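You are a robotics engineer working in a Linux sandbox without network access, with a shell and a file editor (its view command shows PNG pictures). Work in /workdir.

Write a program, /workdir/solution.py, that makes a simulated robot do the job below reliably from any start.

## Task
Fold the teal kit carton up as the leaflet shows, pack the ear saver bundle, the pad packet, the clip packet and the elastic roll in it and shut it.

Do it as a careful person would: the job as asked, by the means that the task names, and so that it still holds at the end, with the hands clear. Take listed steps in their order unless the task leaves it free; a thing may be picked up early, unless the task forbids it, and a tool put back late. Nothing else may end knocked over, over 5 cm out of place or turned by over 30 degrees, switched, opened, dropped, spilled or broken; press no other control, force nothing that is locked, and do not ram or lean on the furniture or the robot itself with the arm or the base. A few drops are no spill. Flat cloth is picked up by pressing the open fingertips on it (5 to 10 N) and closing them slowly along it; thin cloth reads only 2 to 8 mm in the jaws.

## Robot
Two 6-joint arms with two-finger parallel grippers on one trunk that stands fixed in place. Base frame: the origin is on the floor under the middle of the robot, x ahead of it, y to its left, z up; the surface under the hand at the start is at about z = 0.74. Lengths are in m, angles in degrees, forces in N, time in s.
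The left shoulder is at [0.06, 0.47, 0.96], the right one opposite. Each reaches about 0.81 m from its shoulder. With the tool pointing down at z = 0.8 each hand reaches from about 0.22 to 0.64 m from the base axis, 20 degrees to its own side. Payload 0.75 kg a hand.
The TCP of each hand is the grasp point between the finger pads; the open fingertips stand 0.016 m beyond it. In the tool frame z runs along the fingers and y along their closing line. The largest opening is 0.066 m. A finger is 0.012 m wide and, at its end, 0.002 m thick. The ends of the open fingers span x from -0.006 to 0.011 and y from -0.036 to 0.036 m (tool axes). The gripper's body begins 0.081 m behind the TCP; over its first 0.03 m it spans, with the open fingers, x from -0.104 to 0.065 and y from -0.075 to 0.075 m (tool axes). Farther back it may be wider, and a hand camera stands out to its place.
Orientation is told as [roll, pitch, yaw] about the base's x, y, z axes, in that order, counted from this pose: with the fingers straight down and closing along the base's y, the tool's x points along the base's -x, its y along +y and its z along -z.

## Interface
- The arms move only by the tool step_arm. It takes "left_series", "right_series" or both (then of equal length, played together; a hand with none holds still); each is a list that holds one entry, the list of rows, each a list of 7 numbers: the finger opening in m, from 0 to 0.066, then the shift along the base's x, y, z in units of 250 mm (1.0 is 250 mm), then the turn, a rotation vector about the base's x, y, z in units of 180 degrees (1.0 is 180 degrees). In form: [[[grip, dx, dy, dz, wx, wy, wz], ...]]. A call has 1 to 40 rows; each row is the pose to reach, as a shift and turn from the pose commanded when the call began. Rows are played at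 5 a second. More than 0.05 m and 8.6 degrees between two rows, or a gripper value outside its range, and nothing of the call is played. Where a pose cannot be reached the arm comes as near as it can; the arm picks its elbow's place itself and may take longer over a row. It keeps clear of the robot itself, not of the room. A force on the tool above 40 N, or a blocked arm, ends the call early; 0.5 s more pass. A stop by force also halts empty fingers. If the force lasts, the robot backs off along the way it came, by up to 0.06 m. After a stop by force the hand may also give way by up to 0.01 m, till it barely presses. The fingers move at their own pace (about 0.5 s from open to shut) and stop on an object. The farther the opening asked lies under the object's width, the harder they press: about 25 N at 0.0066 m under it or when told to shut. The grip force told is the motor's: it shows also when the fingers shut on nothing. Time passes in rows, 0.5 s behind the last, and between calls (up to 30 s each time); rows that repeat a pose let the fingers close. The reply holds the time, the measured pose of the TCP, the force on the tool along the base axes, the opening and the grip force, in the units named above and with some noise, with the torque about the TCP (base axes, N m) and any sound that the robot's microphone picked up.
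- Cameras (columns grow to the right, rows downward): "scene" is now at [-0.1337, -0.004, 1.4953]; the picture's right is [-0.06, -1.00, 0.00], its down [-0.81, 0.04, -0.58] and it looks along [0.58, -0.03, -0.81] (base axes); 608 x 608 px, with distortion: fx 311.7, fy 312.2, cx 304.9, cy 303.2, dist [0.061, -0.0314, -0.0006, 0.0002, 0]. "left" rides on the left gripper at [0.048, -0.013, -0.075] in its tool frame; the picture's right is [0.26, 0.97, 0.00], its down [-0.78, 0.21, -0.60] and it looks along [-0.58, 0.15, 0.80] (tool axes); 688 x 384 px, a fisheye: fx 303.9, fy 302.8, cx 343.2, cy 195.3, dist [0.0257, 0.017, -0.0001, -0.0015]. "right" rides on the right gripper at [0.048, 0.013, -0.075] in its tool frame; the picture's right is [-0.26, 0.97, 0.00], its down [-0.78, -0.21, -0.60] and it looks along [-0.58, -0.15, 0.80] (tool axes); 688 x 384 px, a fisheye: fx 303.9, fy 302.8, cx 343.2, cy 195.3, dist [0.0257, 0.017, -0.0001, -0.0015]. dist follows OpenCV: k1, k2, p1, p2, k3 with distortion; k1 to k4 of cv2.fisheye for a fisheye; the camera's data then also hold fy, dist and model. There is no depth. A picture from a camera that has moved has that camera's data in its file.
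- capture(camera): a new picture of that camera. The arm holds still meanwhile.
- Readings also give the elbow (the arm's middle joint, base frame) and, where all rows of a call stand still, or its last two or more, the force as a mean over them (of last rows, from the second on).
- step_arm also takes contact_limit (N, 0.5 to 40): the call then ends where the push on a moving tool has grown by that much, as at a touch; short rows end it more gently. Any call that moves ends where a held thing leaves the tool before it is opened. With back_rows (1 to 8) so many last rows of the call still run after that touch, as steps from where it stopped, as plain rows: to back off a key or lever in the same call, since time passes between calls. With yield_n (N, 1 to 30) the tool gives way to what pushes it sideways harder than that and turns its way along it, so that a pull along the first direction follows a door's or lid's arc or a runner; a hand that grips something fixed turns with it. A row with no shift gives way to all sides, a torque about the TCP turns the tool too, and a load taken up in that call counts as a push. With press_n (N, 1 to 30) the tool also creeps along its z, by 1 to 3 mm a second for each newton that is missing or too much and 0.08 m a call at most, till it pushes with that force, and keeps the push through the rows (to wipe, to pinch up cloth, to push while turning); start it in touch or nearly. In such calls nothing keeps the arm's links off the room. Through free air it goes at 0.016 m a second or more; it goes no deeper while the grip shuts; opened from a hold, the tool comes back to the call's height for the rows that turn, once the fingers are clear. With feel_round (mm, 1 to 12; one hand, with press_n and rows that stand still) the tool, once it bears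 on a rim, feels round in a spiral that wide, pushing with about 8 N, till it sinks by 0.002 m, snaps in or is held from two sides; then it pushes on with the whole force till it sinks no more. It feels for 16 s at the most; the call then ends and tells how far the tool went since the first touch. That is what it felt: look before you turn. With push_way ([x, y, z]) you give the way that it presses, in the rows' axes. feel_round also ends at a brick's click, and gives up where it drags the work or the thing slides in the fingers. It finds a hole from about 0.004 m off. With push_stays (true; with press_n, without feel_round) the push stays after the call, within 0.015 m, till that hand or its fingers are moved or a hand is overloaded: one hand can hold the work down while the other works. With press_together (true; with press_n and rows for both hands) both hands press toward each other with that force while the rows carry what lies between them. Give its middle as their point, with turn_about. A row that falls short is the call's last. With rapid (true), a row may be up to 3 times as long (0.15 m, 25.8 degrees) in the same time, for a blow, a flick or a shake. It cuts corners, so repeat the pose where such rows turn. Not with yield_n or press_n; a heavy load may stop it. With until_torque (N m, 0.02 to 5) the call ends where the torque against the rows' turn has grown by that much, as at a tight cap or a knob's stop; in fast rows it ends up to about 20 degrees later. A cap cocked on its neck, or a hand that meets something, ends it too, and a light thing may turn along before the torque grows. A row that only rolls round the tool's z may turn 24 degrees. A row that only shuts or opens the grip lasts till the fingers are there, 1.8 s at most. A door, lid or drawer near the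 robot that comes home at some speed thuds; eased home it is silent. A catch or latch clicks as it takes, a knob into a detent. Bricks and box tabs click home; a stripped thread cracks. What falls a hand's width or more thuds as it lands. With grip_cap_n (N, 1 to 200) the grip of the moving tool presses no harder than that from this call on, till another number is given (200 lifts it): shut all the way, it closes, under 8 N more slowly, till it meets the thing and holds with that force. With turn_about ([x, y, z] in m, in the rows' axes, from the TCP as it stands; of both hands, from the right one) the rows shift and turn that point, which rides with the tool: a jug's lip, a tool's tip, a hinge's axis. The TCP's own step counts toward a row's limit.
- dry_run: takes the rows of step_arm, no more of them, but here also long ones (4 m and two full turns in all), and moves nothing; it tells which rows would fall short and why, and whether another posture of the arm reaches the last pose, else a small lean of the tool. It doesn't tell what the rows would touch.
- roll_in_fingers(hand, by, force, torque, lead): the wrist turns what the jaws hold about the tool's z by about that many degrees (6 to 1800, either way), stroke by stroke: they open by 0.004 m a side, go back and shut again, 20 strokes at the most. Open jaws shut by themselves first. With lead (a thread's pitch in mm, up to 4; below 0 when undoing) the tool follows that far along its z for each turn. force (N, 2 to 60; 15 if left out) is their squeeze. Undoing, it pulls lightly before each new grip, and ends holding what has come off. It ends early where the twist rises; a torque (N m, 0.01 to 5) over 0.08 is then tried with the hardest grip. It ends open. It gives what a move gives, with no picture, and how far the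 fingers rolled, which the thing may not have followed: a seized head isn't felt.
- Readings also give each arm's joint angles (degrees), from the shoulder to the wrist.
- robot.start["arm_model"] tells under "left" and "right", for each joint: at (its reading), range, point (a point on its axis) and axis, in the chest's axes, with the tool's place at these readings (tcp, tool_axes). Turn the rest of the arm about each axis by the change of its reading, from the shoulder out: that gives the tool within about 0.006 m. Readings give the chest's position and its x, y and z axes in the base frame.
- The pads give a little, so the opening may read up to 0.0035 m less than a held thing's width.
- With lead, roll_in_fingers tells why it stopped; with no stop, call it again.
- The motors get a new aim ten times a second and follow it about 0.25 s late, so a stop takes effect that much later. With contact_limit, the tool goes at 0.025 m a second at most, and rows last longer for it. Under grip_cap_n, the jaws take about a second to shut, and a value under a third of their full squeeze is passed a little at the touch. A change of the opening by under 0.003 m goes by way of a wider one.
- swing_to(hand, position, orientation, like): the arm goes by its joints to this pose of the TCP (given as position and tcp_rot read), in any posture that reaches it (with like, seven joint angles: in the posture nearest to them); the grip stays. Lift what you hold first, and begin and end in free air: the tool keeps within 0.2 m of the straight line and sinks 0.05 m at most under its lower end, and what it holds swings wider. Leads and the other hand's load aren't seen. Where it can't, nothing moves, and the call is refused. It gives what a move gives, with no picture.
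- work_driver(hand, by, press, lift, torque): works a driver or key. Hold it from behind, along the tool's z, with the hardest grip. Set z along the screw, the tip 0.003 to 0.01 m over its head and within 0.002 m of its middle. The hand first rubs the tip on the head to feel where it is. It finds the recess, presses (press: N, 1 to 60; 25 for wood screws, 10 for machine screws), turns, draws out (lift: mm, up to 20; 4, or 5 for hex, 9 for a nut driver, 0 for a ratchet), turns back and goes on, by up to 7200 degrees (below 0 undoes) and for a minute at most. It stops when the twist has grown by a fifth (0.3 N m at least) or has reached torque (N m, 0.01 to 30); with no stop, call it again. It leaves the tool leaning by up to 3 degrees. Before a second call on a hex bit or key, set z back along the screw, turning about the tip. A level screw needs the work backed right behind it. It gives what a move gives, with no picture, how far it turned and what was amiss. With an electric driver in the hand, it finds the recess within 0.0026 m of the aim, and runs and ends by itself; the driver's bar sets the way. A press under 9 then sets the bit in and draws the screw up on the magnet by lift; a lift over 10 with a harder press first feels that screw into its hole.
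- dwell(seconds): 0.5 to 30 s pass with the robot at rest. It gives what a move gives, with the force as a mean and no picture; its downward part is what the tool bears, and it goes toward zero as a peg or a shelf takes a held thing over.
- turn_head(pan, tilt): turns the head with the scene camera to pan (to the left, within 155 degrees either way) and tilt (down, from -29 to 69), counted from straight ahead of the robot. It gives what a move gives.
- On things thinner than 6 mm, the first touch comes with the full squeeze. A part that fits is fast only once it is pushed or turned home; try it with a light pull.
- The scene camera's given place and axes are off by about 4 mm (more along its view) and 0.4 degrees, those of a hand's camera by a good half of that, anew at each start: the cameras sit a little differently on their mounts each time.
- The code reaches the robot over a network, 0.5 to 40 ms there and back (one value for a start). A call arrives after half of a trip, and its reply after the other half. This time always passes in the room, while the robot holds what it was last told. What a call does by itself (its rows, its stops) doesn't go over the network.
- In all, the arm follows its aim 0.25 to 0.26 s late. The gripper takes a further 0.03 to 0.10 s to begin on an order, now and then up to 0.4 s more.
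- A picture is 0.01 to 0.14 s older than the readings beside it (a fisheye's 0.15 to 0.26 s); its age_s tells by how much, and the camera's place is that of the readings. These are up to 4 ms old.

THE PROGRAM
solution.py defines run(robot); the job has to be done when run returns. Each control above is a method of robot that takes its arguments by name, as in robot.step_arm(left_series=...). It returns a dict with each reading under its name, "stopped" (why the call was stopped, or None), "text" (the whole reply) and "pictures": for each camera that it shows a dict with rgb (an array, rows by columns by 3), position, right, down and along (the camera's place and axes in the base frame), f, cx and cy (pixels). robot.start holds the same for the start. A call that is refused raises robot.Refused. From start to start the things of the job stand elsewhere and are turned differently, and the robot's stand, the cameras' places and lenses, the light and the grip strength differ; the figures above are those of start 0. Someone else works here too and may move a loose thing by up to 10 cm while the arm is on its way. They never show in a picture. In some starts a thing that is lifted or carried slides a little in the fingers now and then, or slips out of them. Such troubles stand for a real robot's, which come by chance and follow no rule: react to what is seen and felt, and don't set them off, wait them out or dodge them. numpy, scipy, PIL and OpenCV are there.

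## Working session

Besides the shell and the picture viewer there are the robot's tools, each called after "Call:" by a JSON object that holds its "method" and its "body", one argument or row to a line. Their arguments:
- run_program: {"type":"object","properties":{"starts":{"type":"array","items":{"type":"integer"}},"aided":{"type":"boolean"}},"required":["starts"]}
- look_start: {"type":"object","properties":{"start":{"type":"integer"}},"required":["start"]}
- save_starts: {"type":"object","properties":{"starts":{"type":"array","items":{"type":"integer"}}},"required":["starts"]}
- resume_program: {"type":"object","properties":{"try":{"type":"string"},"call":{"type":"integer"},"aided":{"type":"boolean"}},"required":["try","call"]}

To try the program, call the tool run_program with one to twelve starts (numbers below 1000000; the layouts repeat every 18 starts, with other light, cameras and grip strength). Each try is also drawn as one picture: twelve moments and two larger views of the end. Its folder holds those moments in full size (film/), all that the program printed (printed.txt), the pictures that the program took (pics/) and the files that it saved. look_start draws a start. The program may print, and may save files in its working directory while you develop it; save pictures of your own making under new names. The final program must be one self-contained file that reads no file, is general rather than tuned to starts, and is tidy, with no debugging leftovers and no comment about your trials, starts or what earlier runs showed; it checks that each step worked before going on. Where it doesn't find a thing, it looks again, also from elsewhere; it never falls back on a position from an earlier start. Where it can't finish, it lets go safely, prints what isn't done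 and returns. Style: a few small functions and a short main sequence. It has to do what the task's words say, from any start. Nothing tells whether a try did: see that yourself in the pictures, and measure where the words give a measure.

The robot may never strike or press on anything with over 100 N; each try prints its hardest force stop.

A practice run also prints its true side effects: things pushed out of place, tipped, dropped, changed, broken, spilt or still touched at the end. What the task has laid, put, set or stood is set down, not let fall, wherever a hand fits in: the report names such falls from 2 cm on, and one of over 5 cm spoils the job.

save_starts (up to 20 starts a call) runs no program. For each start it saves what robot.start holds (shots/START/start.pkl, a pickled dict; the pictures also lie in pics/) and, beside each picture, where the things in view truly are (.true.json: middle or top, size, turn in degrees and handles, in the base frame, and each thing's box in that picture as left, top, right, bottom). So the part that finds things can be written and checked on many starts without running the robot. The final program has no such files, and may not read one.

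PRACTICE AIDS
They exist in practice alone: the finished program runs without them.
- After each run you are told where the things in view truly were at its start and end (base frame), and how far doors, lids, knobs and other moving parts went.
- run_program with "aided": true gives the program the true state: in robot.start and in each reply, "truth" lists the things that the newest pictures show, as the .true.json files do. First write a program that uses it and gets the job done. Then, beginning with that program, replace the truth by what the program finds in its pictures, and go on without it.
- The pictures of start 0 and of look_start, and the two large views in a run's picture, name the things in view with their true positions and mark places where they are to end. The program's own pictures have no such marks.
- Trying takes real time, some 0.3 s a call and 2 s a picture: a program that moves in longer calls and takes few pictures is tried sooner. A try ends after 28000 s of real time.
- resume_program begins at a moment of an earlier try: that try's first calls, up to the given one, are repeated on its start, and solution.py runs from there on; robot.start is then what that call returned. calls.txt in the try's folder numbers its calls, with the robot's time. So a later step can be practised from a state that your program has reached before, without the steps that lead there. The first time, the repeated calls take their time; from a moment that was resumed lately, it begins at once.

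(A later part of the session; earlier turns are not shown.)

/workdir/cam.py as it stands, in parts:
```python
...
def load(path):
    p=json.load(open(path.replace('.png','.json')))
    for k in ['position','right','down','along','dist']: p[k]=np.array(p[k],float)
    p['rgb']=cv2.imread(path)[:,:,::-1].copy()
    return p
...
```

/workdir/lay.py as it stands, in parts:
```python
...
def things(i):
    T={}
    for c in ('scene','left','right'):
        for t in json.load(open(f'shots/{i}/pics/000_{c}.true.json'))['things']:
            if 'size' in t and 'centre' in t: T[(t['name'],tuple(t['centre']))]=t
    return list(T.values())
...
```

```bash
cd /workdir; ls; cat lib2.py; cat vis0.py; cat cam.py
```

```text
H.pkl
cam.py
e1.py
e10.py
e11.py
e12.py
e13.py
e14.py
e15.py
e2.py
e3.py
e4.py
e5.py
e6.py
e7.py
e8.py
e9.py
geo0.py
lay.py
lib0.py
lib1.py
lib2.py
mont.py
pics
runs
shots
solution.py
start0
t.py
vis0.py
import numpy as np, pickle, time
from scipy.spatial.transform import Rotation as Rot
DOWN=np.diag([-1.,1.,-1.]); UP=np.array([0,0,1.])
def rpy(r,p,y): return Rot.from_euler('xyz',[r,p,y],degrees=True).as_matrix()@DOWN
def unit(v): v=np.array(v,float); return v/np.linalg.norm(v)
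def frame(z,y):
    z=unit(z); y=np.array(y,float); y=unit(y-z*(y@z)); return np.stack([np.cross(y,z),y,z],1)
def Rx(a): c,s=np.cos(a),np.sin(a); return np.array([[1,0,0],[0,c,-s],[0,s,c]])
def Ry(a): c,s=np.cos(a),np.sin(a); return np.array([[c,0,s],[0,1,0],[-s,0,c]])
def Rz(a): c,s=np.cos(a),np.sin(a); return np.array([[c,-s,0],[s,c,0],[0,0,1]])
SH={'left':np.array([0.06,0.47,0.96]),'right':np.array([0.06,-0.47,0.96])}
L1,L2,L3,BEND=0.30585,0.3,0.1998,np.radians(11.227)
R0=Ry(-np.pi/2)@DOWN
def fk(h,q):
    A=Rz(q[0]); F=A@Ry(q[1]+q[2]-np.pi/2); R=F@Rx(q[3])@Ry(q[4])@Rx(q[5])@R0
    return SH[h]+A@Ry(q[1]+BEND)[:,2]*L1+F[:,0]*L2+R[:,2]*L3,R
def ik(h,p,R):
    w=p-R[:,2]*L3-SH[h]; q0=np.arctan2(w[1],w[0]); r=np.hypot(w[0],w[1]); d=min(np.hypot(r,w[2]),L1+L2-1e-4)
    a=np.arccos((L1*L1+d*d-L2*L2)/(2*L1*d)); e=np.arccos((L1*L1+L2*L2-d*d)/(2*L1*L2))
    q1=np.arctan2(r,w[2])-a-BEND; q2=np.pi-e+BEND
    M=(Rz(q0)@Ry(q1+q2-np.pi/2)).T@R@R0.T
    return np.array([q0,q1,q2,np.arctan2(M[1,0],-M[2,0]),np.arccos(np.clip(M[0,0],-1,1)),np.arctan2(M[0,1],M[0,2])])
def joints(r,h):
    q=np.radians(r[h+'_joint angles'])[[0,1,3,4,5,6]]
    return q*([-1,1,1,-1,1,-1] if h=='left' else 1)
def pose(r,h): return np.array(r[h+'_position']),rpy(*r[h+'_tcp_rot'])
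KP=np.array([145,265,227,100,100,10.4])
def trail(q,s):
    B=gbasis(q); g1=B[1,:3]@[1.03,0.78,0.12]; g2=B[2,:3]@[0,0.38,0.21]
    return np.radians(np.array([0,g1,g2,0.19*B[3,2],0.13*B[4,2],0])-s*[0.16,0.57+0.42*g1,0.4+0.09*g2,0.14,0.23,0.19])
LOG=[]; OUT=open('out.txt','w') if __name__!='lib2' else None
def say(*a): print(*a,file=OUT,flush=True)
np.set_printoptions(suppress=True,linewidth=200,precision=1)
def K(p,R,g=0.0,side=0,F=(0,0,0),x=0.0):
    """key: tip point p of finger side (-1,0,1)"""
    return dict(p=np.array(p,float),R=R,g=g,t=np.array([x,side*g/2,0.016]),F=np.array(F,float))
def tcp(k): return k['p']-k['R']@k['t'],k['R']
def between(a,b,v=0.03,w=7,n=None):
    pa=a['p']+a['R']@(b['t']-a['t']); rv=Rot.from_matrix(b['R']@a['R'].T).as_rotvec()
    n=n or int(max(np.linalg.norm(b['p']-pa)/v,np.linalg.norm(tcp(b)[0]-tcp(a)[0])/0.03,np.degrees(np.linalg.norm(rv))/w,np.linalg.norm(b['F']-a['F'])/5))+1
    return [dict(b,p=pa+(b['p']-pa)*f,R=Rot.from_rotvec(rv*f).as_matrix()@a['R'],F=a['F']+(b['F']-a['F'])*f) for f in np.arange(1,n+1)/n]
def chain(a,keys,**kw):
    out=[]
    for k in keys: out+=between(a,k,**kw); a=k
    return out
class Bot:
    def __init__(s,robot,off):
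        s.robot=robot; s.r=robot.start; s.cmd={}; s.aim={}; s.off={h:np.radians(off[h]) for h in off}
        for h in SH: s.sync(h)
    def sync(s,h,sag=1):
        p,R=s.pose(h); s.aim[h]=K(p+R[:,2]*0.016,R,s.aim[h]['g'] if h in s.aim else min(0.066,max(0,s.r[h+'_width']))); q=ik(h,*pose(s.r,h)); s.cmd[h]=fk(h,q-sag*trail(q,np.zeros(6)))
    def pose(s,h): return fk(h,ik(h,*pose(s.r,h))+s.off[h])
    def tip(s,h,side=0):
        p,R=s.pose(h); return p+R@[0,side*s.r[h+'_width']/2,0.016]
    def log(s,t): LOG.append(('move',dict(s.cmd),{k:v for k,v in s.r.items() if k!='pictures'},dict(s.aim),time.time()-t))
    def swing(s,h,k):
        t=time.time(); q=ik(h,*tcp(k))-s.off[h]; p,R=fk(h,q-trail(q,np.zeros(6)))
        s.r=s.robot.swing_to(hand=h,position=list(map(float,p)),orientation=list(map(float,Rot.from_matrix(R@DOWN).as_euler('xyz',degrees=True))))
        s.aim[h]=dict(k,g=s.aim[h]['g']); s.cmd[h]=(p,R); s.log(t)
    def play(s,paths,settle=True,**kw):
        n=max(len(v) for v in paths.values()); C={}
        for h,v in paths.items():
            v=v+[v[-1]]*(n-len(v)+2*settle)
            Q=np.array([ik(h,*tcp(k)) for k in [s.aim[h]]+v])
            if np.degrees(Q[:,2].min())<25 or np.degrees(Q[:,4].max())>124 or np.degrees(abs(Q[:,5]).max())>173 or np.degrees(Q[:,4].min())<8: say('LIMIT',h,np.degrees(Q.min(0)),np.degrees(Q.max(0)))
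            sg=np.clip(np.diff(Q,axis=0)/np.radians(0.03),-1,1)
            if settle: sg[-2]=sg[-3]
            C[h]=[]
            for q,d,k in zip(Q[1:],sg,v):
                push=jac(h,q).T@np.r_[k['F'],np.cross(k['R']@k['t'],k['F'])]/KP if k['F'].any() else 0
                C[h].append((*fk(h,q-s.off[h]-trail(q,d)+push),k['g']))
            s.aim[h]=v[-1]
        n=len(C[h])
        for i in range(0,n,40):
            a={}
            for h,v in C.items():
                v=v[i:i+40]; p0,R_0=s.cmd[h]
                a[h+'_series']=[[[float(g),*map(float,(p-p0)/0.25),*map(float,Rot.from_matrix(R@R_0.T).as_rotvec()/np.pi)] for p,R,g in v]]
                s.cmd[h]=v[-1][:2]
            t=time.time(); s.r=s.robot.step_arm(**a,**kw); s.log(t)
            for k in s.r:
                if k not in s.robot.start and 'allow' not in k and 'mean' not in k and 'stop' not in k: say('   ',k,s.r[k])
            if s.r['stopped'] or any('out of reach' in k for k in s.r):
                say('STOP',s.r['stopped'])
                r=s.r
                for h in paths: s.sync(h)
                for h in paths:
                    try: s.swing(h,dict(s.aim[h],p=s.aim[h]['p']-s.aim[h]['R'][:,2]*0.01))
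                    except s.robot.Refused as e: say('refused',e)
                s.r['stopped']=r['stopped'] or 'short'
                break
        return s.r
    def go(s,h,*keys,v=0.025,w=6,hold=0,**kw):
        l=chain(s.aim[h],keys or [s.aim[h]],v=v,w=w)
        return s.play({h:l+[l[-1]]*hold},**kw)
    def pic(s,c):
        t=time.time(); r=s.robot.capture(camera=c)
        LOG.append(('pic',c,r,{k:v for k,v in s.r.items() if k!='pictures'},time.time()-t))
        return r
    def rep(s,h,tag=''):
        p,R=s.pose(h); k=s.aim[h]
        say(len(LOG),tag,h[0],'e%.1f,%.1f,%.1f'%tuple((p+R@k['t']-k['p'])*1000),'F%.0f,%.0f,%.0f'%tuple(s.r[h+'_contact_force']),'g%.1f/%.0f'%(s.r[h+'_width']*1000,s.r[h+'_grip_force']),angs(s.r))
def save(robot):
    pickle.dump((robot.start,LOG),open('log.pkl','wb'))
    print('real time moves %.0f pics %.0f'%(sum(l[-1] for l in LOG if l[0]=='move'),sum(l[-1] for l in LOG if l[0]=='pic')))
def truth(r): return {t['name'].replace('teal kit carton','').strip():t for t in r.get('truth',[])}
def carton(r):
    t=truth(r)['']; y=np.radians(t['yaw'])
    return np.array([*t['centre'][:2],0.74]),Rz(y)
def angs(r):
    T=truth(r)
    return ' '.join(''.join(w[0] for w in n.split())+'=%g'%t['now'] for n,t in T.items() if abs(t.get('now',0))>0.5)+(' C%d,%d,%d/%d/%d'%(*np.round(np.array(T['']['centre'])*1000),T['']['yaw'],T['']['tilt']) if '' in T else '')
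def jac(h,q):
    p,R=fk(h,q); J=[]
    for i in range(6):
        d=q.copy(); d[i]+=1e-6; p2,R2=fk(h,d); J.append(np.r_[p2-p,Rot.from_matrix(R2@R.T).as_rotvec()]*1e6)
    return np.array(J).T
def gbasis(q):
    F=Ry(q[1]+q[2]-np.pi/2); A=F@Rx(q[3]); R=A@Ry(q[4])@Rx(q[5])@R0
    ax=np.array([[0,0,1],[0,1,0],[0,1,0],F[:,0],A[:,1],R[:,2]]); G=np.array([0,0,-1.])
    B=np.zeros((6,4))
    B[1,0]=np.sin(q[1]+BEND); B[1:3,1]=F[0,0]; B[:,2]=ax@np.cross(R[:,2],G); B[:,3]=ax@np.cross(R[:,0],G)
    return B
from lib1 import *
from cam import project
import cv2
from scipy import ndimage as ndi
from scipy.spatial import cKDTree
from scipy.optimize import least_squares
HALF=np.array([(36,-213),(38,-216),(69,-216),(71,-213),(91,-213),(94.2,-155),(96.7,-155),(96.7,-100),(100.6,-100),(100.6,-157.6),(138,-157.6),(148,-138),(148,-98.2),(149.8,-98.2),(149.8,98.2),(148,98.2),(148,138),(138,157.6),(100.6,157.6),(100.6,100),(96.6,100),(96.6,154.5),(92.8,154.5),(92.8,160.5),(103.7,164.2),(116,175),(126.5,190),(136.8,210.5),(136.8,322.5),(95,339),(91,346),(87,347.8),(75,391.3)])/1000
def outline(H=HALF): return np.vstack([H,H[::-1]*[-1,1]])
def samples(P,step=0.002):
    X=[];N=[];I=[]
    for i,(a,b) in enumerate(zip(P,np.roll(P,-1,0))):
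        n=max(1,int(np.linalg.norm(b-a)/step)); t=(np.arange(n)+.5)/n; d=unit(b-a)
        X+=list(a+t[:,None]*(b-a)); N+=[[d[1],-d[0]]]*n; I+=[(i,x) for x in t]
    return np.array(X),np.array(N),np.array(I)
def edges(pic):
    im=cv2.GaussianBlur(pic['rgb'].astype(np.float32),(0,0),0.7)
    t=(im[...,1]+im[...,2])/2-im[...,0]; s=im.sum(2)
    m=(t/(s+30)>0.09)&(t>12)
    gx,gy=[ndi.gaussian_filter(t,1.2,order=o) for o in ((0,1),(1,0))]
    v,u=np.nonzero(m&~ndi.binary_erosion(m,border_value=1))
    n=-np.stack([gx[v,u],gy[v,u]],1); n/=np.linalg.norm(n,axis=1,keepdims=True)+1e-9
    k=np.arange(-4,4.01,0.5); P=np.stack([u,v],1)[:,None]+k[None,:,None]*n[:,None]
    pr=ndi.map_coordinates(t,[P[...,1],P[...,0]],order=1); br=ndi.map_coordinates(im[...,0],[P[:,-1,1],P[:,-1,0]],order=1)
    hi,lo=pr[:,:3].mean(1),pr[:,-3:].mean(1)
    ok=(hi>20)&(lo<-15)&(br>60)
    d=np.clip((pr-lo[:,None])/(hi-lo+1e-6)[:,None],0,1).sum(1)*0.5-4.25
    return (np.stack([u,v],1)+n*d[:,None])[ok],n[ok]
def moved(pic,x):
    R=Rot.from_rotvec(x[3:]).as_matrix()
    return dict(pic,position=pic['position']+x[:3],**{k:R@pic[k] for k in('right','down','along')})
def fitcam(pic,o,C,H=HALF,x=None,zs=(0.0,0.003),scales=(30,20,12,8,5,3,2,1.5,1,1)):
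    E,En=edges(pic); X,N,I=samples(outline(H)); x=np.zeros(6) if x is None else x
    Nw=N@C[:,:2].T; Xw=o+X@C[:,:2].T
    face=((pic['position']-Xw)*Nw).sum(1)>0; Xw[:,2]+=np.where(face,*zs)
    Tw=np.cross(UP,Nw)
    for sc in scales:
        p=moved(pic,x); uv=project(p,Xw); t=project(p,Xw+Tw*1e-4)-uv; n=np.stack([-t[:,1],t[:,0]],1); n/=np.linalg.norm(n,axis=1,keepdims=True)
        d,j=cKDTree(np.c_[uv,n*(8+2*sc)]).query(np.c_[E,En*(8+2*sc)]); ok=d<3*sc+5; j=j[ok]
        f=lambda x:((project(moved(pic,x),Xw[j])-E[ok])*n[j]).sum(1)
        x=least_squares(lambda x:np.r_[f(x),x[:3]/0.01*sc,x[3:]/0.1*sc],x,loss='cauchy',f_scale=sc*0.6,x_scale=[1,1,1,5,5,5],max_nfev=6).x
    r=f(x); fitcam.last=(Xw[j],E[ok],n[j])
    px=((project(moved(pic,x),Xw[j]+Nw[j]*1e-3)-project(moved(pic,x),Xw[j]))*n[j]).sum(1)
    return x,r,I[j],px,face[j],len(E)
def overlay(pic,o,C,H=HALF):
    X,N,I=samples(outline(H)); uv=project(pic,o+X@C[:,:2].T+[0,0,0.003]); im=pic['rgb'][:,:,::-1].copy()
    for u,v in uv:
        if 0<=u<im.shape[1]-1 and 0<=v<im.shape[0]-1: im[int(v+.5),int(u+.5)]=(0,0,255)
    return im
import numpy as np,cv2,json
def load(path):
    p=json.load(open(path.replace('.png','.json')))
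    for k in ['position','right','down','along','dist']: p[k]=np.array(p[k],float)
    p['rgb']=cv2.imread(path)[:,:,::-1].copy()
    return p
def project(p,X):
    X=np.asarray(X,float); d=X-p['position']
    x,y,z=d@p['right'],d@p['down'],d@p['along']
    k=p['dist']
    if p['model']=='fisheye':
        r=np.hypot(x,y)+1e-12; t=np.arctan2(r,z)
        td=t*(1+k[0]*t**2+k[1]*t**4+k[2]*t**6+k[3]*t**8)
        u,v=x/r*td,y/r*td
    else:
        a,b=x/z,y/z; r2=a*a+b*b; s=1+k[0]*r2+k[1]*r2**2+k[4]*r2**3
        u=a*s+2*k[2]*a*b+k[3]*(r2+2*a*a); v=b*s+k[2]*(r2+2*b*b)+2*k[3]*a*b
    return np.stack([p['cx']+p['f']*u,p['cy']+p['fy']*v],-1)
def rectify(p,o,ex,ey,xr,yr,res):
    xs=np.arange(*xr,res); ys=np.arange(*yr,res)
    X=np.array(o)+xs[None,:,None]*np.array(ex)+ys[:,None,None]*np.array(ey)
    uv=project(p,X).astype(np.float32)
    return cv2.remap(p['rgb'],uv[...,0],uv[...,1],cv2.INTER_CUBIC)
```

```bash
cd /workdir; cat e12.py; cat e13.py; cat e15.py; cat mont.py; cat lay.py; ls runs
```

```text
OFF={'left':[0.84,-0.27,0.21,-1.79,1.38,1.02],'right':[1.4,0.0,0.1,-2.74,-0.84,0.5]}
def run(robot):
    try: main(robot)
    finally: save(robot)
def keyf(H,n,sx):
    def key(phi,d,dz=0,F=0,g=0.066,gc=None,I=0):
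        c,s=np.cos(np.radians(phi)),np.sin(np.radians(phi))
        k=K(H-n*d+UP*dz,frame(n*s-UP*c,(n*c+UP*s)*sx),g,-sx,-UP*F-n*I)
        if gc is not None: k['g']=gc
        return k
    return key
def stroke(b,h,H,n,sx,L,th,top):
    key=keyf(H,n,sx); w=L*np.cos(np.radians(th))+0.0015*np.sin(np.radians(th)); low=th<22
    P=20 if low else 10; g0=min(0.066,w+0.02); d=0.007; p0=-3.2 if low else 0; gc=max(0,w-0.012)
    b.go(h,key(p0,d,0.065,g=g0),key(p0,d,0.005,g=g0))
    if low:
        b.go(h,key(p0,d,0,P),v=0.002); g=w+d
    else:
        d=0.0015; b.go(h,key(0,d,0.0015,0,w+d,gc),grip_cap_n=6,hold=2); g=b.r[h+'_width']
    for a,cap in ((p0,9),(10,13),(18,17),(top,19)) if low else ((0,12),(8,18),(top,30)):
        b.go(h,key(a,d,0,P,g,gc),w=4,grip_cap_n=cap); b.rep(h,'roll %d cap %d'%(a,cap))
        if b.r[h+'_width']<w-0.009 or b.r['stopped']: break
        g=b.r[h+'_width']
    else:
        a=max(0,a-20); b.go(h,key(a,d,0,6,g,gc),w=5,grip_cap_n=10); b.rep(h,'back')
    g1=min(0.066,g+0.016)
    b.go(h,key(a,d,0.002,0,g,gc),key(a,d+0.003,0.004,0,g1),hold=1); k=b.aim[h]
    b.go(h,dict(k,p=k['p']-k['R'][:,2]*0.06),key(0,0.01,0.075,g=g1)); b.rep(h,'up')
def main(robot):
    b=Bot(robot,OFF); h='right'
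    b.swing('right',K([0.36,-0.15,0.95],rpy(0,0,67)))
    b.pic('right'); b.r=robot.dwell(seconds=0.5)
    for sx,nm,y in ((1,'right side',0.02),(-1,'left side',0.07)):
        for i in range(6):
            o,C=carton(b.r); th=truth(b.r)[nm]['now']
            if th>87: break
            stroke(b,h,o+C@[0.0965*sx,y,0.003],C[:,0]*sx,sx,0.0533,th,min(48,120-th))
    b.pic('right')
OFF={'left':[0.84,-0.27,0.21,-1.79,1.38,1.02],'right':[1.4,0.0,0.1,-2.74,-0.84,0.5]}
def run(robot):
    try: main(robot)
    finally: save(robot)
def main(robot):
    b=Bot(robot,OFF); h='right'; sx=1
    b.swing('right',K([0.33,-0.15,0.92],rpy(0,0,62)))
    b.pic('right'); b.r=robot.dwell(seconds=0.5)
    o,C=carton(b.r); n=C[:,0]*sx; H=o+C@[0.0965*sx,0.03,0.0015]
    def gr(th,g,up,out=0.0,F=0):
        c,s=np.cos(np.radians(th)),np.sin(np.radians(th)); w=n*c+UP*s; m=n*s-UP*c
        return K(H+w*up+m*(out+g/2),frame(-w,m*sx),g,0,-UP*F)
    b.go(h,gr(90,0.058,0.07,-0.008),gr(90,0.058,0.004,-0.008))
    b.go(h,*[gr(90,g,0.002,-0.002,8) for g in np.arange(0.044,-0.001,-0.004).clip(0)],grip_cap_n=200,hold=2); b.rep(h,'grip')
    for top,hold in ((110,0),(110,20),(145,0)):
        b.go(h,*[gr(a,0,0.004,0,4) for a in np.linspace(90,top,8)]); b.rep(h,'fold %d'%top); say(b.r[h+'_moment'])
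        if hold: b.r=robot.dwell(seconds=hold); b.rep(h,'held'); say(b.r[h+'_moment'])
        b.go(h,gr(90,0,0.004)); b.go(h,gr(90,0.04,0.005,-0.004),hold=3); b.rep(h,'let go')
        if top<140: b.go(h,gr(90,0.02,0.004),gr(90,0.0,0.004),hold=3); b.rep(h,'grip')
    b.go(h,gr(90,0.04,0.08),gr(90,0.0,0.1))
    o,C=carton(b.r); n=C[:,0]*sx; H=o+C@[0.0965*sx,0.0,0.0015]
    P=o+C@[0.0,-0.085,0.003]; Rl=frame(C[:,1]*0.7-UP,-C[:,0])
    b.swing('left',K(P+UP*0.08,Rl,0.066)); b.go('left',K(P+UP*0.008,Rl,0.066)); b.go('left',K(P+UP*0.003,Rl,0.066,F=-UP*16),v=0.003); b.rep('left','hold')
    def sw(th,out=0.0,f=0):
        c,s=np.cos(np.radians(th)),np.sin(np.radians(th)); m=n*s-UP*c
        return K(H+(n*c+UP*s)*0.042+m*(0.0015+out),frame(-UP-C[:,1]*0.35,n*sx),0.066,-1,-m*f)
    def sw(th,out=0.0,f=0):
        c,s=np.cos(np.radians(th)),np.sin(np.radians(th)); m=n*s-UP*c
        return K(H+(n*c+UP*s)*0.04+m*(0.0035+out),frame(-UP-C[:,1]*0.35,n*sx),0.0,0,-m*f)
    b.go(h,dict(sw(55),p=sw(55)['p']+UP*0.05),sw(55)); th=55
    for top in (100,130,150,165,180):
        b.go(h,*[sw(t,0,max(0,t-70)*0.15) for t in np.linspace(th,top,int((top-th)/8)+2)]); b.rep(h,'sweep %d'%top); th=top
    b.pic('left')
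    b.go(h,*[sw(t) for t in np.linspace(th,60,12)]); b.rep(h,'back')
    b.r=robot.dwell(seconds=10); b.rep(h,'wait')
OFF={'left':[0.84,-0.27,0.21,-1.79,1.38,1.02],'right':[1.4,0.0,0.1,-2.74,-0.84,0.5]}
def run(robot):
    try: main(robot)
    finally: save(robot)
def reachR(h,p,lean):
    a=unit((p-SH[h])*[1,1,0]); l=np.radians(lean); return frame(a*np.sin(l)-UP*np.cos(l),np.cross(UP,a))
def main(robot):
    b=Bot(robot,OFF); h='right'; sx=1
    b.swing('right',K([0.33,-0.17,0.88],rpy(0,0,62)))
    b.pic('right'); b.r=robot.dwell(seconds=0.5)
    o,C=carton(b.r); n=C[:,0]*sx; H=o+C@[0.0965*sx,-0.04,0.0015]
    P=o+C@[0.0,-0.085,0.003]; Rl=reachR('left',P,40)
    b.swing('left',K(P+UP*0.09,Rl,0.066)); b.go('left',K(P+UP*0.01,Rl,0.066)); b.go('left',K(P+UP*0.005,Rl,0.066,F=-UP*16),v=0.003); b.rep('left','hold')
    def sw(th,out=0.0,f=0):
        c,s=np.cos(np.radians(th)),np.sin(np.radians(th)); m=n*s-UP*c
        return K(H+(n*c+UP*s)*0.04+m*(0.0035+out),frame(-UP-C[:,1]*0.7,n*sx),0.0,0,-m*f)
    b.go(h,dict(sw(52),p=sw(52)['p']+UP*0.05),sw(52)); th=52
    for top in (100,130,150,165,180):
        b.go(h,*[sw(t,0,max(0,t-70)*0.1) for t in np.linspace(th,top,int((top-th)/8)+2)]); b.rep(h,'sweep %d'%top); th=top
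    b.pic('left')
    b.go(h,*[sw(t) for t in np.linspace(th,60,12)]); b.rep(h,'back')
    b.r=robot.dwell(seconds=10); b.rep(h,'wait')
import cv2,numpy as np,glob,sys
def mont(files,out='pics/a.png',cols=2,gain=1.0,scale=1.0,gamma=0.7):
    ims=[]
    for f in files:
        im=cv2.imread(f)
        if im.shape[0]==384: im=im[::-1,::-1].copy()
        im=(np.clip(im/255.*gain,0,1)**gamma*255).astype('uint8')
        if scale!=1: im=cv2.resize(im,None,fx=scale,fy=scale,interpolation=cv2.INTER_AREA if scale<1 else cv2.INTER_CUBIC)
        cv2.putText(im,f.split('/')[-1][:-4],(5,15),0,0.5,(0,0,255),1)
        ims.append(im)
    H=max(i.shape[0] for i in ims); W=max(i.shape[1] for i in ims)
    ims=[cv2.copyMakeBorder(i,0,H-i.shape[0],0,W-i.shape[1],0) for i in ims]
    while len(ims)%cols: ims.append(ims[0]*0)
    cv2.imwrite(out,np.vstack([np.hstack(ims[i:i+cols]) for i in range(0,len(ims),cols)]))
import json,numpy as np,cv2
from vis0 import outline
def things(i):
    T={}
    for c in ('scene','left','right'):
        for t in json.load(open(f'shots/{i}/pics/000_{c}.true.json'))['things']:
            if 'size' in t and 'centre' in t: T[(t['name'],tuple(t['centre']))]=t
    return list(T.values())
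if __name__=='__main__':
  ims=[]
  for i in range(18):
    im=np.full((240,420,3),255,np.uint8); px=lambda P:np.int32(np.c_[(0.6-P[:,1])*300,(0.9-P[:,0])*300])
    for y in np.arange(-0.8,0.61,0.1): cv2.polylines(im,[px(np.array([[0.1,y],[0.9,y]]))],0,(225,225,225) if abs(y)>0.01 else (170,170,170))
    for x in np.arange(0.2,0.9,0.1): cv2.polylines(im,[px(np.array([[x,-0.8],[x,0.6]]))],0,(225,225,225))
    for t in things(i):
        a=np.radians(t['yaw']); R=np.array([[np.cos(a),-np.sin(a)],[np.sin(a),np.cos(a)]])
        P=outline() if t['name']=='teal kit carton' else np.array([[1,1],[-1,1],[-1,-1],[1,-1]])*t['size'][:2]/2
        col={'teal kit carton':(150,150,0),'ear saver bundle':(150,0,150),'pad packet':(0,200,230),'clip packet':(0,160,0),'elastic roll':(0,0,0),'leaflet':(0,0,255)}.get(t['name'],(140,140,140))
        cv2.polylines(im,[px(P@R.T+t['centre'][:2])],1,col,1)
    cv2.putText(im,str(i),(5,15),0,0.5,(0,0,255)); ims.append(im)
  cv2.imwrite('pics/a.png',np.vstack([np.hstack(ims[i:i+3]) for i in range(0,18,3)]))
002_start3
003_start3
004_start3
005_start7
006_start10
007_start25
007_start7
008_start2
008_start25
009_start7
010_start7
011_start7
012_start7
013_start7
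014_start7
015_start7
016_start7
017_start7
018_start7
019_start7
020_start7
021_start7
022_start7
```

View /workdir/start0/pics/000_scene.png

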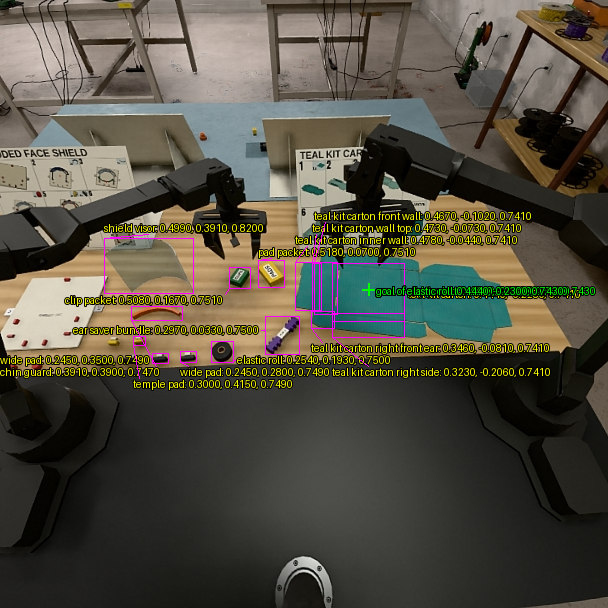

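```bash
cd /workdir; ls pics runs/022_start7 runs/022_start7/*/; cat runs/022_start7/out.txt; python3 -c "
import json
T=json.load(open('shots/7/pics/000_scene.true.json'))
for t in T['things']:
    if 'carton' in t['name'] or 'goal' in t['name']: print(t)
print([k for k in T])
"
```

```text
pics:
a.png
b.png
m0.png
m1.png
m2.png

runs/022_start7:
calls.txt
film
film.png
log.pkl
out.txt
pics
printed.txt
solution.py

runs/022_start7/film/:
00_157s.png
01_157s.png
02_166s.png
03_166s.png
04_166s.png
05_176s.png
06_176s.png
07_193s.png
08_193s.png
09_193s.png
10_193s.png
11_193s.png

runs/022_start7/pics/:
103_right.json
103_right.png
118_left.json
118_left.png
5 hold l e0.3,0.8,2.0 F12,-16,10 g66.0/0 rs=70.8 rbe=-0.8 ls=1.2 C425,-130,741/155/0
LIMIT right [ 48.   15.4 101.9   0.    5.8 -75.7] [ 55.5  30.6 112.6  68.   62.7 -14. ]
LIMIT right [ 51.   29.6 111.1  57.8   5.8 -75.7] [ 55.5  30.6 112.5  68.    9.4 -68.1]
7 sweep 100 r e-0.0,3.8,4.9 F-4,2,0 g0.0/23 rs=103.3 rfe=-54.4 ls=1.2 rbe=-0.8 lbe=0.9 C425,-129,741/155/0
8 sweep 130 r e-13.4,15.1,12.4 F-20,0,12 g0.0/22 rs=104 rfe=-55.1 ls=1.2 rbe=-0.8 lbe=0.9 C430,-126,741/155/0
STOP stopped in row 4 (right hand): the force on the tool passed its limit at 40 N (the readings are from after the stop); the commanded pose is now the measured one
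refused it found no way there; nothing moved
9 sweep 150 r e0.0,0.0,0.0 F2,5,-1 g0.0/0 rs=99 rfe=-48.6 ls=1.2 rbe=-0.8 lbe=0.9 C436,-123,741/156/0
STOP stopped in row 5 (right hand): the force on the tool passed its limit at 40 N (the readings are from after the stop); the commanded pose is now the measured one
11 sweep 165 r e-1.2,1.5,-8.0 F8,10,-11 g0.0/0 rs=79.7 rfe=-28 rbe=-0.8 ls=1 lbe=0.7 C485,-112,742/171/0
12 sweep 180 r e-11.3,5.2,0.7 F-8,-1,13 g0.0/0 rs=80.5 rfe=-25.6 rbe=-0.8 ls=0.9 lbe=0.7 C503,-96,741/-179/0
LIMIT right [ 46.   29.6 108.   57.8   6.4 -95. ] [ 54.9  36.5 112.4  79.4  11.1 -68.1]
14 back r e0.0,-0.2,0.2 F-1,-0,1 g0.0/0 rs=75.1 rfe=-25 ls=0.9 rbe=-0.8 lbe=0.7 C503,-96,742/-179/0
14 wait r e0.3,0.0,1.0 F0,1,-1 g0.0/0 rs=74.8 rfe=-24.6 ls=0.9 rbe=-0.8 lbe=0.7 C502,-96,742/-179/0
{'name': 'teal kit carton', 'centre': [0.392, -0.112, 0.741], 'size': [0.193, 0.203, 0.003], 'yaw': 157.0, 'tilt': 0, 'foot_top_z': [0.74, 0.743], 'box': [278, 234, 356, 297]}
{'name': 'teal kit carton inside', 'top': [0.392, -0.113, 0.743], 'size': [0.166, 0.166], 'yaw': 157.0}
{'name': 'teal kit carton right side', 'centre': [0.279, -0.064, 0.741], 'moves': 'turns', 'axis': [0.39, 0.92, 0.0], 'pivot': [0.303, -0.074, 0.741], 'now': 0.0, 'shut_open': [90.0, 0.0], 'box': [273, 281, 342, 311]}
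{'name': 'teal kit carton right front ear', 'centre': [0.329, 0.054, 0.741], 'handles': [[0.341, 0.073, 0.741]], 'moves': 'turns', 'axis': [0.92, -0.39, 0.0], 'pivot': [0.317, 0.027, 0.741], 'now': -0.0, 'shut_open': [90.0, 0.0], 'box': [256, 277, 279, 295]}
{'name': 'teal kit carton front wall', 'centre': [0.442, 0.006, 0.741], 'moves': 'turns', 'axis': [0.92, -0.39, 0.0], 'pivot': [0.432, -0.018, 0.741], 'now': -0.0, 'shut_open': [90.0, 0.0], 'box': [261, 230, 297, 280]}
{'name': 'teal kit carton right back ear', 'centre': [0.229, -0.182, 0.741], 'handles': [[0.225, -0.204, 0.741]], 'moves': 'turns', 'axis': [-0.92, 0.39, 0.0], 'pivot': [0.24, -0.154, 0.741], 'now': 0.0, 'shut_open': [90.0, 0.0], 'box': [338, 298, 361, 310]}
{'name': 'teal kit carton wall top', 'centre': [0.454, 0.034, 0.741], 'moves': 'turns', 'axis': [0.92, -0.39, 0.0], 'pivot': [0.452, 0.031, 0.741], 'now': -0.0, 'shut_open': [90.0, 0.0], 'box': [260, 230, 282, 275]}
{'name': 'teal kit carton inner wall', 'centre': [0.465, 0.061, 0.741], 'handles': [[0.472, 0.078, 0.741]], 'moves': 'turns', 'axis': [0.92, -0.39, 0.0], 'pivot': [0.455, 0.037, 0.741], 'now': 0.0, 'shut_open': [90.0, 0.0], 'box': [245, 229, 280, 275]}
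['time_s', 'things']
```

```bash
cd /workdir; python3 -c "
from lay import things
for i in range(18):
    s=''
    for t in things(i):
        n=t['name']
        if n in('ear saver bundle','pad packet','clip packet','elastic roll') or (n=='leaflet' and t['centre'][1]<0.1): s+=' %s(%d,%d,%d)'%(n[:3],t['centre'][0]*1000,t['centre'][1]*1000,t['yaw'])
    print(i,s)
for t in things(7): print(t['name'],t['centre'],t['size'],t['yaw'])
"; python3 lay.py; cat runs/020_start7/out.txt; cat runs/019_start7/out.txt
```

```text
0  ear(297,33,141) pad(518,70,31) cli(508,167,-26) ela(254,193,-111)
1  ear(493,67,19) pad(462,-49,45) cli(293,63,-95) ela(337,-65,-125) lea(692,-392,-82)
2  ear(326,8,-115) pad(608,105,-16) cli(490,74,0) ela(497,-11,-36)
3  ear(234,28,-80) pad(474,28,-176) cli(318,253,-86) ela(369,20,156) lea(668,-303,-104)
4  ear(409,223,-7) pad(515,31,90) cli(273,116,-52) ela(437,118,30)
5  ear(441,112,-64) pad(442,-23,-1) cli(540,-14,-126) ela(345,-71,86) lea(732,-428,-98)
6  ear(243,178,-84) pad(487,204,-149) cli(389,292,84) ela(558,21,102)
7  ear(268,258,41) pad(545,148,-6) cli(456,219,-101) ela(308,144,180)
8  ear(326,26,69) pad(435,163,-114) cli(591,47,133) ela(506,36,82)
9  ear(381,146,-176) pad(519,286,116) cli(238,269,-61) ela(574,88,-160)
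10  ear(256,166,128) pad(483,163,15) cli(577,136,-96) ela(552,15,-52)
11  ear(412,113,125) pad(528,105,-135) cli(264,209,-22) ela(288,68,-68) lea(660,-273,-92)
12  ear(324,75,-142) pad(482,94,-176) cli(574,-42,-116) ela(472,-47,-58)
13  ear(415,153,-166) pad(492,-39,26) cli(616,-43,-139) ela(370,-8,-162)
14  ear(314,107,-76) pad(519,-6,-108) cli(425,132,-82) ela(399,39,87)
15  ear(251,267,177) pad(485,66,-44) cli(224,69,-82) ela(505,-46,139)
16  ear(297,149,-81) pad(541,161,-109) cli(338,270,-143) ela(408,134,-61)
17  ear(248,143,-76) pad(297,274,-135) cli(352,132,-80) ela(443,167,-6)
teal kit carton [0.392, -0.112, 0.741] [0.193, 0.203, 0.003] 157.0
ear saver bundle [0.268, 0.258, 0.75] [0.12, 0.024, 0.021] 41.0
pad packet [0.545, 0.148, 0.751] [0.08, 0.048, 0.022] -6.0
clip packet [0.456, 0.219, 0.751] [0.056, 0.04, 0.022] -101.0
elastic roll [0.308, 0.144, 0.75] [0.05, 0.05, 0.02] 180.0
shield visor [0.499, 0.49, 0.82] [0.182, 0.064, 0.16] -93.0
wide pad [0.245, 0.38, 0.749] [0.036, 0.018, 0.018] -85.0
chin guard [0.391, 0.49, 0.747] [0.134, 0.031, 0.015] -88.0
wide pad [0.245, 0.45, 0.749] [0.036, 0.018, 0.018] -88.0
4 grip r e-5.0,0.9,0.1 F-2,2,5 g2.9/14 rs=84 C422,-129,741/155/0
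5 fold 110 r e-0.9,-0.4,-0.7 F0,1,1 g2.6/13 rs=103.2 C425,-130,742/155/0
[-0.17, -0.34, -0.11]
7 let go r e0.6,-0.4,-2.9 F3,3,-4 g40.3/0 rs=53.4 C428,-131,742/155/0
8 grip r e-1.2,-0.0,0.1 F0,1,-0 g2.9/13 rs=84.6 C424,-129,742/155/0
9 fold 110 r e-1.8,-0.5,-0.5 F-3,-2,2 g2.9/14 rs=103.6 C424,-130,742/155/0
[-0.21, 0.14, -0.02]
9 held r e-0.7,-0.4,-0.6 F-0,-0,2 g2.9/13 rs=103.5 C425,-130,742/155/0
[-0.14, -0.09, -0.05]
11 let go r e1.0,-1.0,-2.8 F4,2,-4 g40.3/0 rs=60.5 C425,-130,741/155/0
12 grip r e-1.4,0.0,0.1 F-3,-4,-1 g1.9/29 rs=88.7 C423,-130,743/155/1
13 fold 145 r e4.1,3.1,10.3 F-4,-0,13 g2.6/29 rs=132.9 rbe=-0.8 bw=0.7 ls=2.7 C430,-130,746/154/3
[-1.52, -2.21, -0.47]
15 let go r e0.6,-0.3,-2.4 F4,4,-2 g39.8/0 rs=70.9 rbe=-0.8 ls=1.2 C425,-130,742/155/0
LIMIT left [-42.2  74.   13.3 -34.2  76.9  74.3] [-42.2  80.8  13.3 -33.5  82.5  78.1]
    left hand out of reach, approached as far as the arm can row 1 (row 1: joint 2 at its end (1 is at the shoulder); short by 0.01 m and 0.0 degrees)
STOP None
LIMIT left [-42.2  68.   13.3 -34.5  75.7  77. ] [-41.6  81.2  26.9 -34.   78.7  79.4]
    left hand out of reach, approached as far as the arm can row 8 (row 8: joint 2 at its end (1 is at the shoulder); short by 0.005 m and 0.0 degrees)
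STOP None
21 hold l e-2.0,0.3,-13.3 F24,-22,-8 g66.0/0 rs=70.9 rbe=-0.8 ls=1.2 C425,-130,742/155/0
23 sweep 100 r e6.4,-3.5,0.3 F-3,-2,-3 g0.0/22 rs=68 rbe=-0.8 ls=1.2 C458,-152,741/152/0
24 sweep 130 r e6.5,-8.1,-2.9 F-6,-5,-0 g0.0/23 rs=53.9 rbe=-0.8 ls=0.9 C491,-164,741/154/0
25 sweep 150 r e2.5,-9.2,-8.6 F1,2,2 g0.0/23 rs=31.9 rbe=-0.8 ls=0.9 C509,-169,742/157/0
26 sweep 165 r e-3.5,-10.5,-12.2 F3,4,5 g0.0/23 rs=17.8 rbe=-0.8 ls=0.7 C514,-169,742/159/0
27 sweep 180 r e-5.3,-9.3,-2.0 F-10,-12,23 g0.0/22 rs=17.9 rbe=-0.8 ls=0.7 C514,-169,742/159/0
29 back r e0.8,-0.4,-0.3 F4,5,-2 g0.0/23 rs=39.6 rbe=-0.8 ls=0.7 C515,-168,741/159/0
29 wait r e0.3,-0.1,0.1 F2,2,-2 g0.0/23 rs=39.6 rbe=-0.8 ls=0.7 C515,-168,741/159/0
5 roll -3 cap 9 r e-4.0,0.5,0.6 F2,7,16 g56.9/5 rs=5.2 C396,-115,741/157/0
6 roll 10 cap 13 r e-5.4,0.9,0.4 F2,9,16 g54.7/10 rs=19 C396,-114,741/157/0
7 roll 18 cap 17 r e-7.4,1.6,0.2 F-5,2,15 g49.9/17 rs=26.1 C397,-115,741/157/0
8 roll 48 cap 19 r e-8.4,2.6,2.2 F-2,4,20 g49.2/17 rs=56.2 C397,-115,741/157/0
9 back r e-3.3,1.3,3.0 F-4,-1,7 g47.3/8 rs=36.2 C404,-118,741/156/0
11 up r e0.3,0.3,-0.3 F1,1,-2 g65.3/0 rs=26 C407,-120,741/156/0
14 roll 0 cap 12 r e-4.0,3.3,3.7 F-5,-2,10 g38.9/7 rs=26.1 C410,-122,741/156/0
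16 up r e-0.3,0.6,0.1 F1,3,-2 g55.4/0 rs=26.4 C411,-122,741/156/0
19 roll 0 cap 12 r e-2.9,2.3,3.7 F3,10,13 g38.9/7 rs=26 C413,-124,741/156/0
21 up r e-0.2,-0.3,0.3 F-2,-2,-2 g60.7/0 rs=26.4 C413,-124,741/156/0
24 roll 0 cap 12 r e-3.0,2.8,4.2 F-3,-2,13 g37.9/3 rs=25.9 C416,-125,741/155/0
26 up r e-0.4,0.9,0.1 F4,6,-1 g59.8/0 rs=25.9 C416,-126,741/156/0
29 roll 0 cap 12 r e0.9,-0.2,2.7 F2,3,11 g41.0/11 rs=25 C418,-127,741/155/0
30 roll 8 cap 18 r e-3.7,2.2,3.4 F-7,-4,10 g40.8/11 rs=33.4 C418,-127,741/155/0
31 roll 48 cap 30 r e-0.0,1.1,5.8 F-1,-2,14 g40.8/11 rs=73.4 C418,-127,741/155/0
32 back r e-1.5,2.3,5.6 F-1,0,10 g40.1/9 rs=54 C419,-127,741/155/0
34 up r e0.3,-0.1,0.4 F4,4,-1 g57.1/0 rs=35.2 C419,-127,741/155/0
37 roll 0 cap 12 r e-1.2,2.2,4.4 F5,9,15 g35.8/8 rs=35.7 C421,-127,741/155/0
38 roll 8 cap 18 r e-3.2,3.6,5.2 F-1,1,12 g35.5/8 rs=44.1 C421,-127,741/155/0
39 roll 48 cap 30 r e1.0,2.3,7.0 F5,3,15 g35.8/9 rs=83.7 C421,-127,741/155/0
40 back r e-1.0,3.0,6.4 F-3,-0,10 g35.0/9 rs=65 C421,-127,741/155/0
42 up r e0.7,0.6,0.9 F-0,-2,-2 g52.1/0 rs=41.1 C424,-129,741/155/0
45 roll -3 cap 9 r e0.4,-1.6,0.2 F13,5,15 g56.9/8 rs=41 C424,-130,741/155/0
46 roll 10 cap 13 r e-0.3,-3.4,0.2 F14,4,14 g55.4/11 ls=13.8 rs=40.9 C423,-130,741/154/0
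47 roll 18 cap 17 r e-3.5,-2.4,-1.8 F4,3,14 g40.3/0 rs=40.8 C422,-130,741/154/0
49 up r e-1.1,-0.7,0.2 F-3,-0,-2 g65.8/0 rs=40.7 C417,-128,741/154/0
52 roll -3 cap 9 r e1.2,-2.0,0.2 F10,3,14 g58.8/8 rs=40.7 C419,-128,741/154/0
53 roll 10 cap 13 r e-1.0,-3.0,0.3 F5,1,15 g58.1/11 ls=14.4 rs=40.7 C417,-128,741/154/0
54 roll 18 cap 17 r e-4.3,-1.5,-2.0 F3,3,12 g40.8/0 rs=40.6 C417,-129,741/154/0
56 up r e-1.1,-0.5,1.5 F-10,-6,-2 g66.0/0 rs=40.6 C412,-126,741/154/0
59 roll -3 cap 9 r e0.6,-2.0,0.2 F11,3,12 g58.6/8 rs=40.6 C413,-127,741/154/0
60 roll 10 cap 13 r e-0.9,-3.0,0.4 F3,-1,14 g57.6/11 ls=14.3 rs=40.5 C412,-128,741/153/0
61 roll 18 cap 17 r e-4.6,-2.1,-1.9 F1,1,13 g41.0/0 rs=40.5 C411,-128,741/153/0
63 up r e-0.6,-0.8,0.6 F5,2,1 g66.0/0 rs=40.5 C407,-125,741/153/0
66 roll -3 cap 9 r e-0.1,-1.9,0.3 F13,4,16 g58.1/8 rs=40.5 C407,-125,741/153/0
67 roll 10 cap 13 r e-0.3,-2.9,0.3 F3,0,13 g57.1/12 ls=14.2 rs=40.5 C407,-126,741/153/0
68 roll 18 cap 17 r e-4.1,-1.6,-1.6 F6,5,13 g41.5/0 rs=40.4 C406,-125,741/153/0
70 up r e-2.0,-1.1,0.7 F-11,-5,-3 g66.0/0 rs=40.4 C401,-123,741/153/0
73 roll -3 cap 9 r e0.7,-2.7,0.4 F10,4,15 g57.8/9 rs=40.4 C403,-124,741/153/0
74 roll 10 cap 13 r e-0.0,-3.7,0.2 F-2,-3,15 g56.9/11 ls=14.1 rs=40.4 C401,-124,741/152/0
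75 roll 18 cap 17 r e-3.2,-2.7,-2.0 F-1,-1,12 g40.6/0 rs=40.3 C402,-124,741/152/0
77 up r e-2.1,-0.6,2.0 F-12,-6,-2 g66.0/0 rs=40.3 C397,-122,741/152/0
80 roll -3 cap 9 r e0.3,-2.6,0.3 F-1,-1,14 g58.3/9 rs=40.3 C398,-123,741/152/0
81 roll 10 cap 13 r e-0.5,-3.6,0.5 F6,1,13 g57.4/10 ls=14.3 rs=40.3 C397,-123,741/152/0
82 roll 18 cap 17 r e-3.8,-2.0,-1.7 F-4,-3,12 g40.6/0 rs=40.3 C396,-123,741/152/0
84 up r e-1.0,0.6,0.9 F-0,-0,-1 g66.0/0 rs=40.3 C393,-122,741/152/0
```

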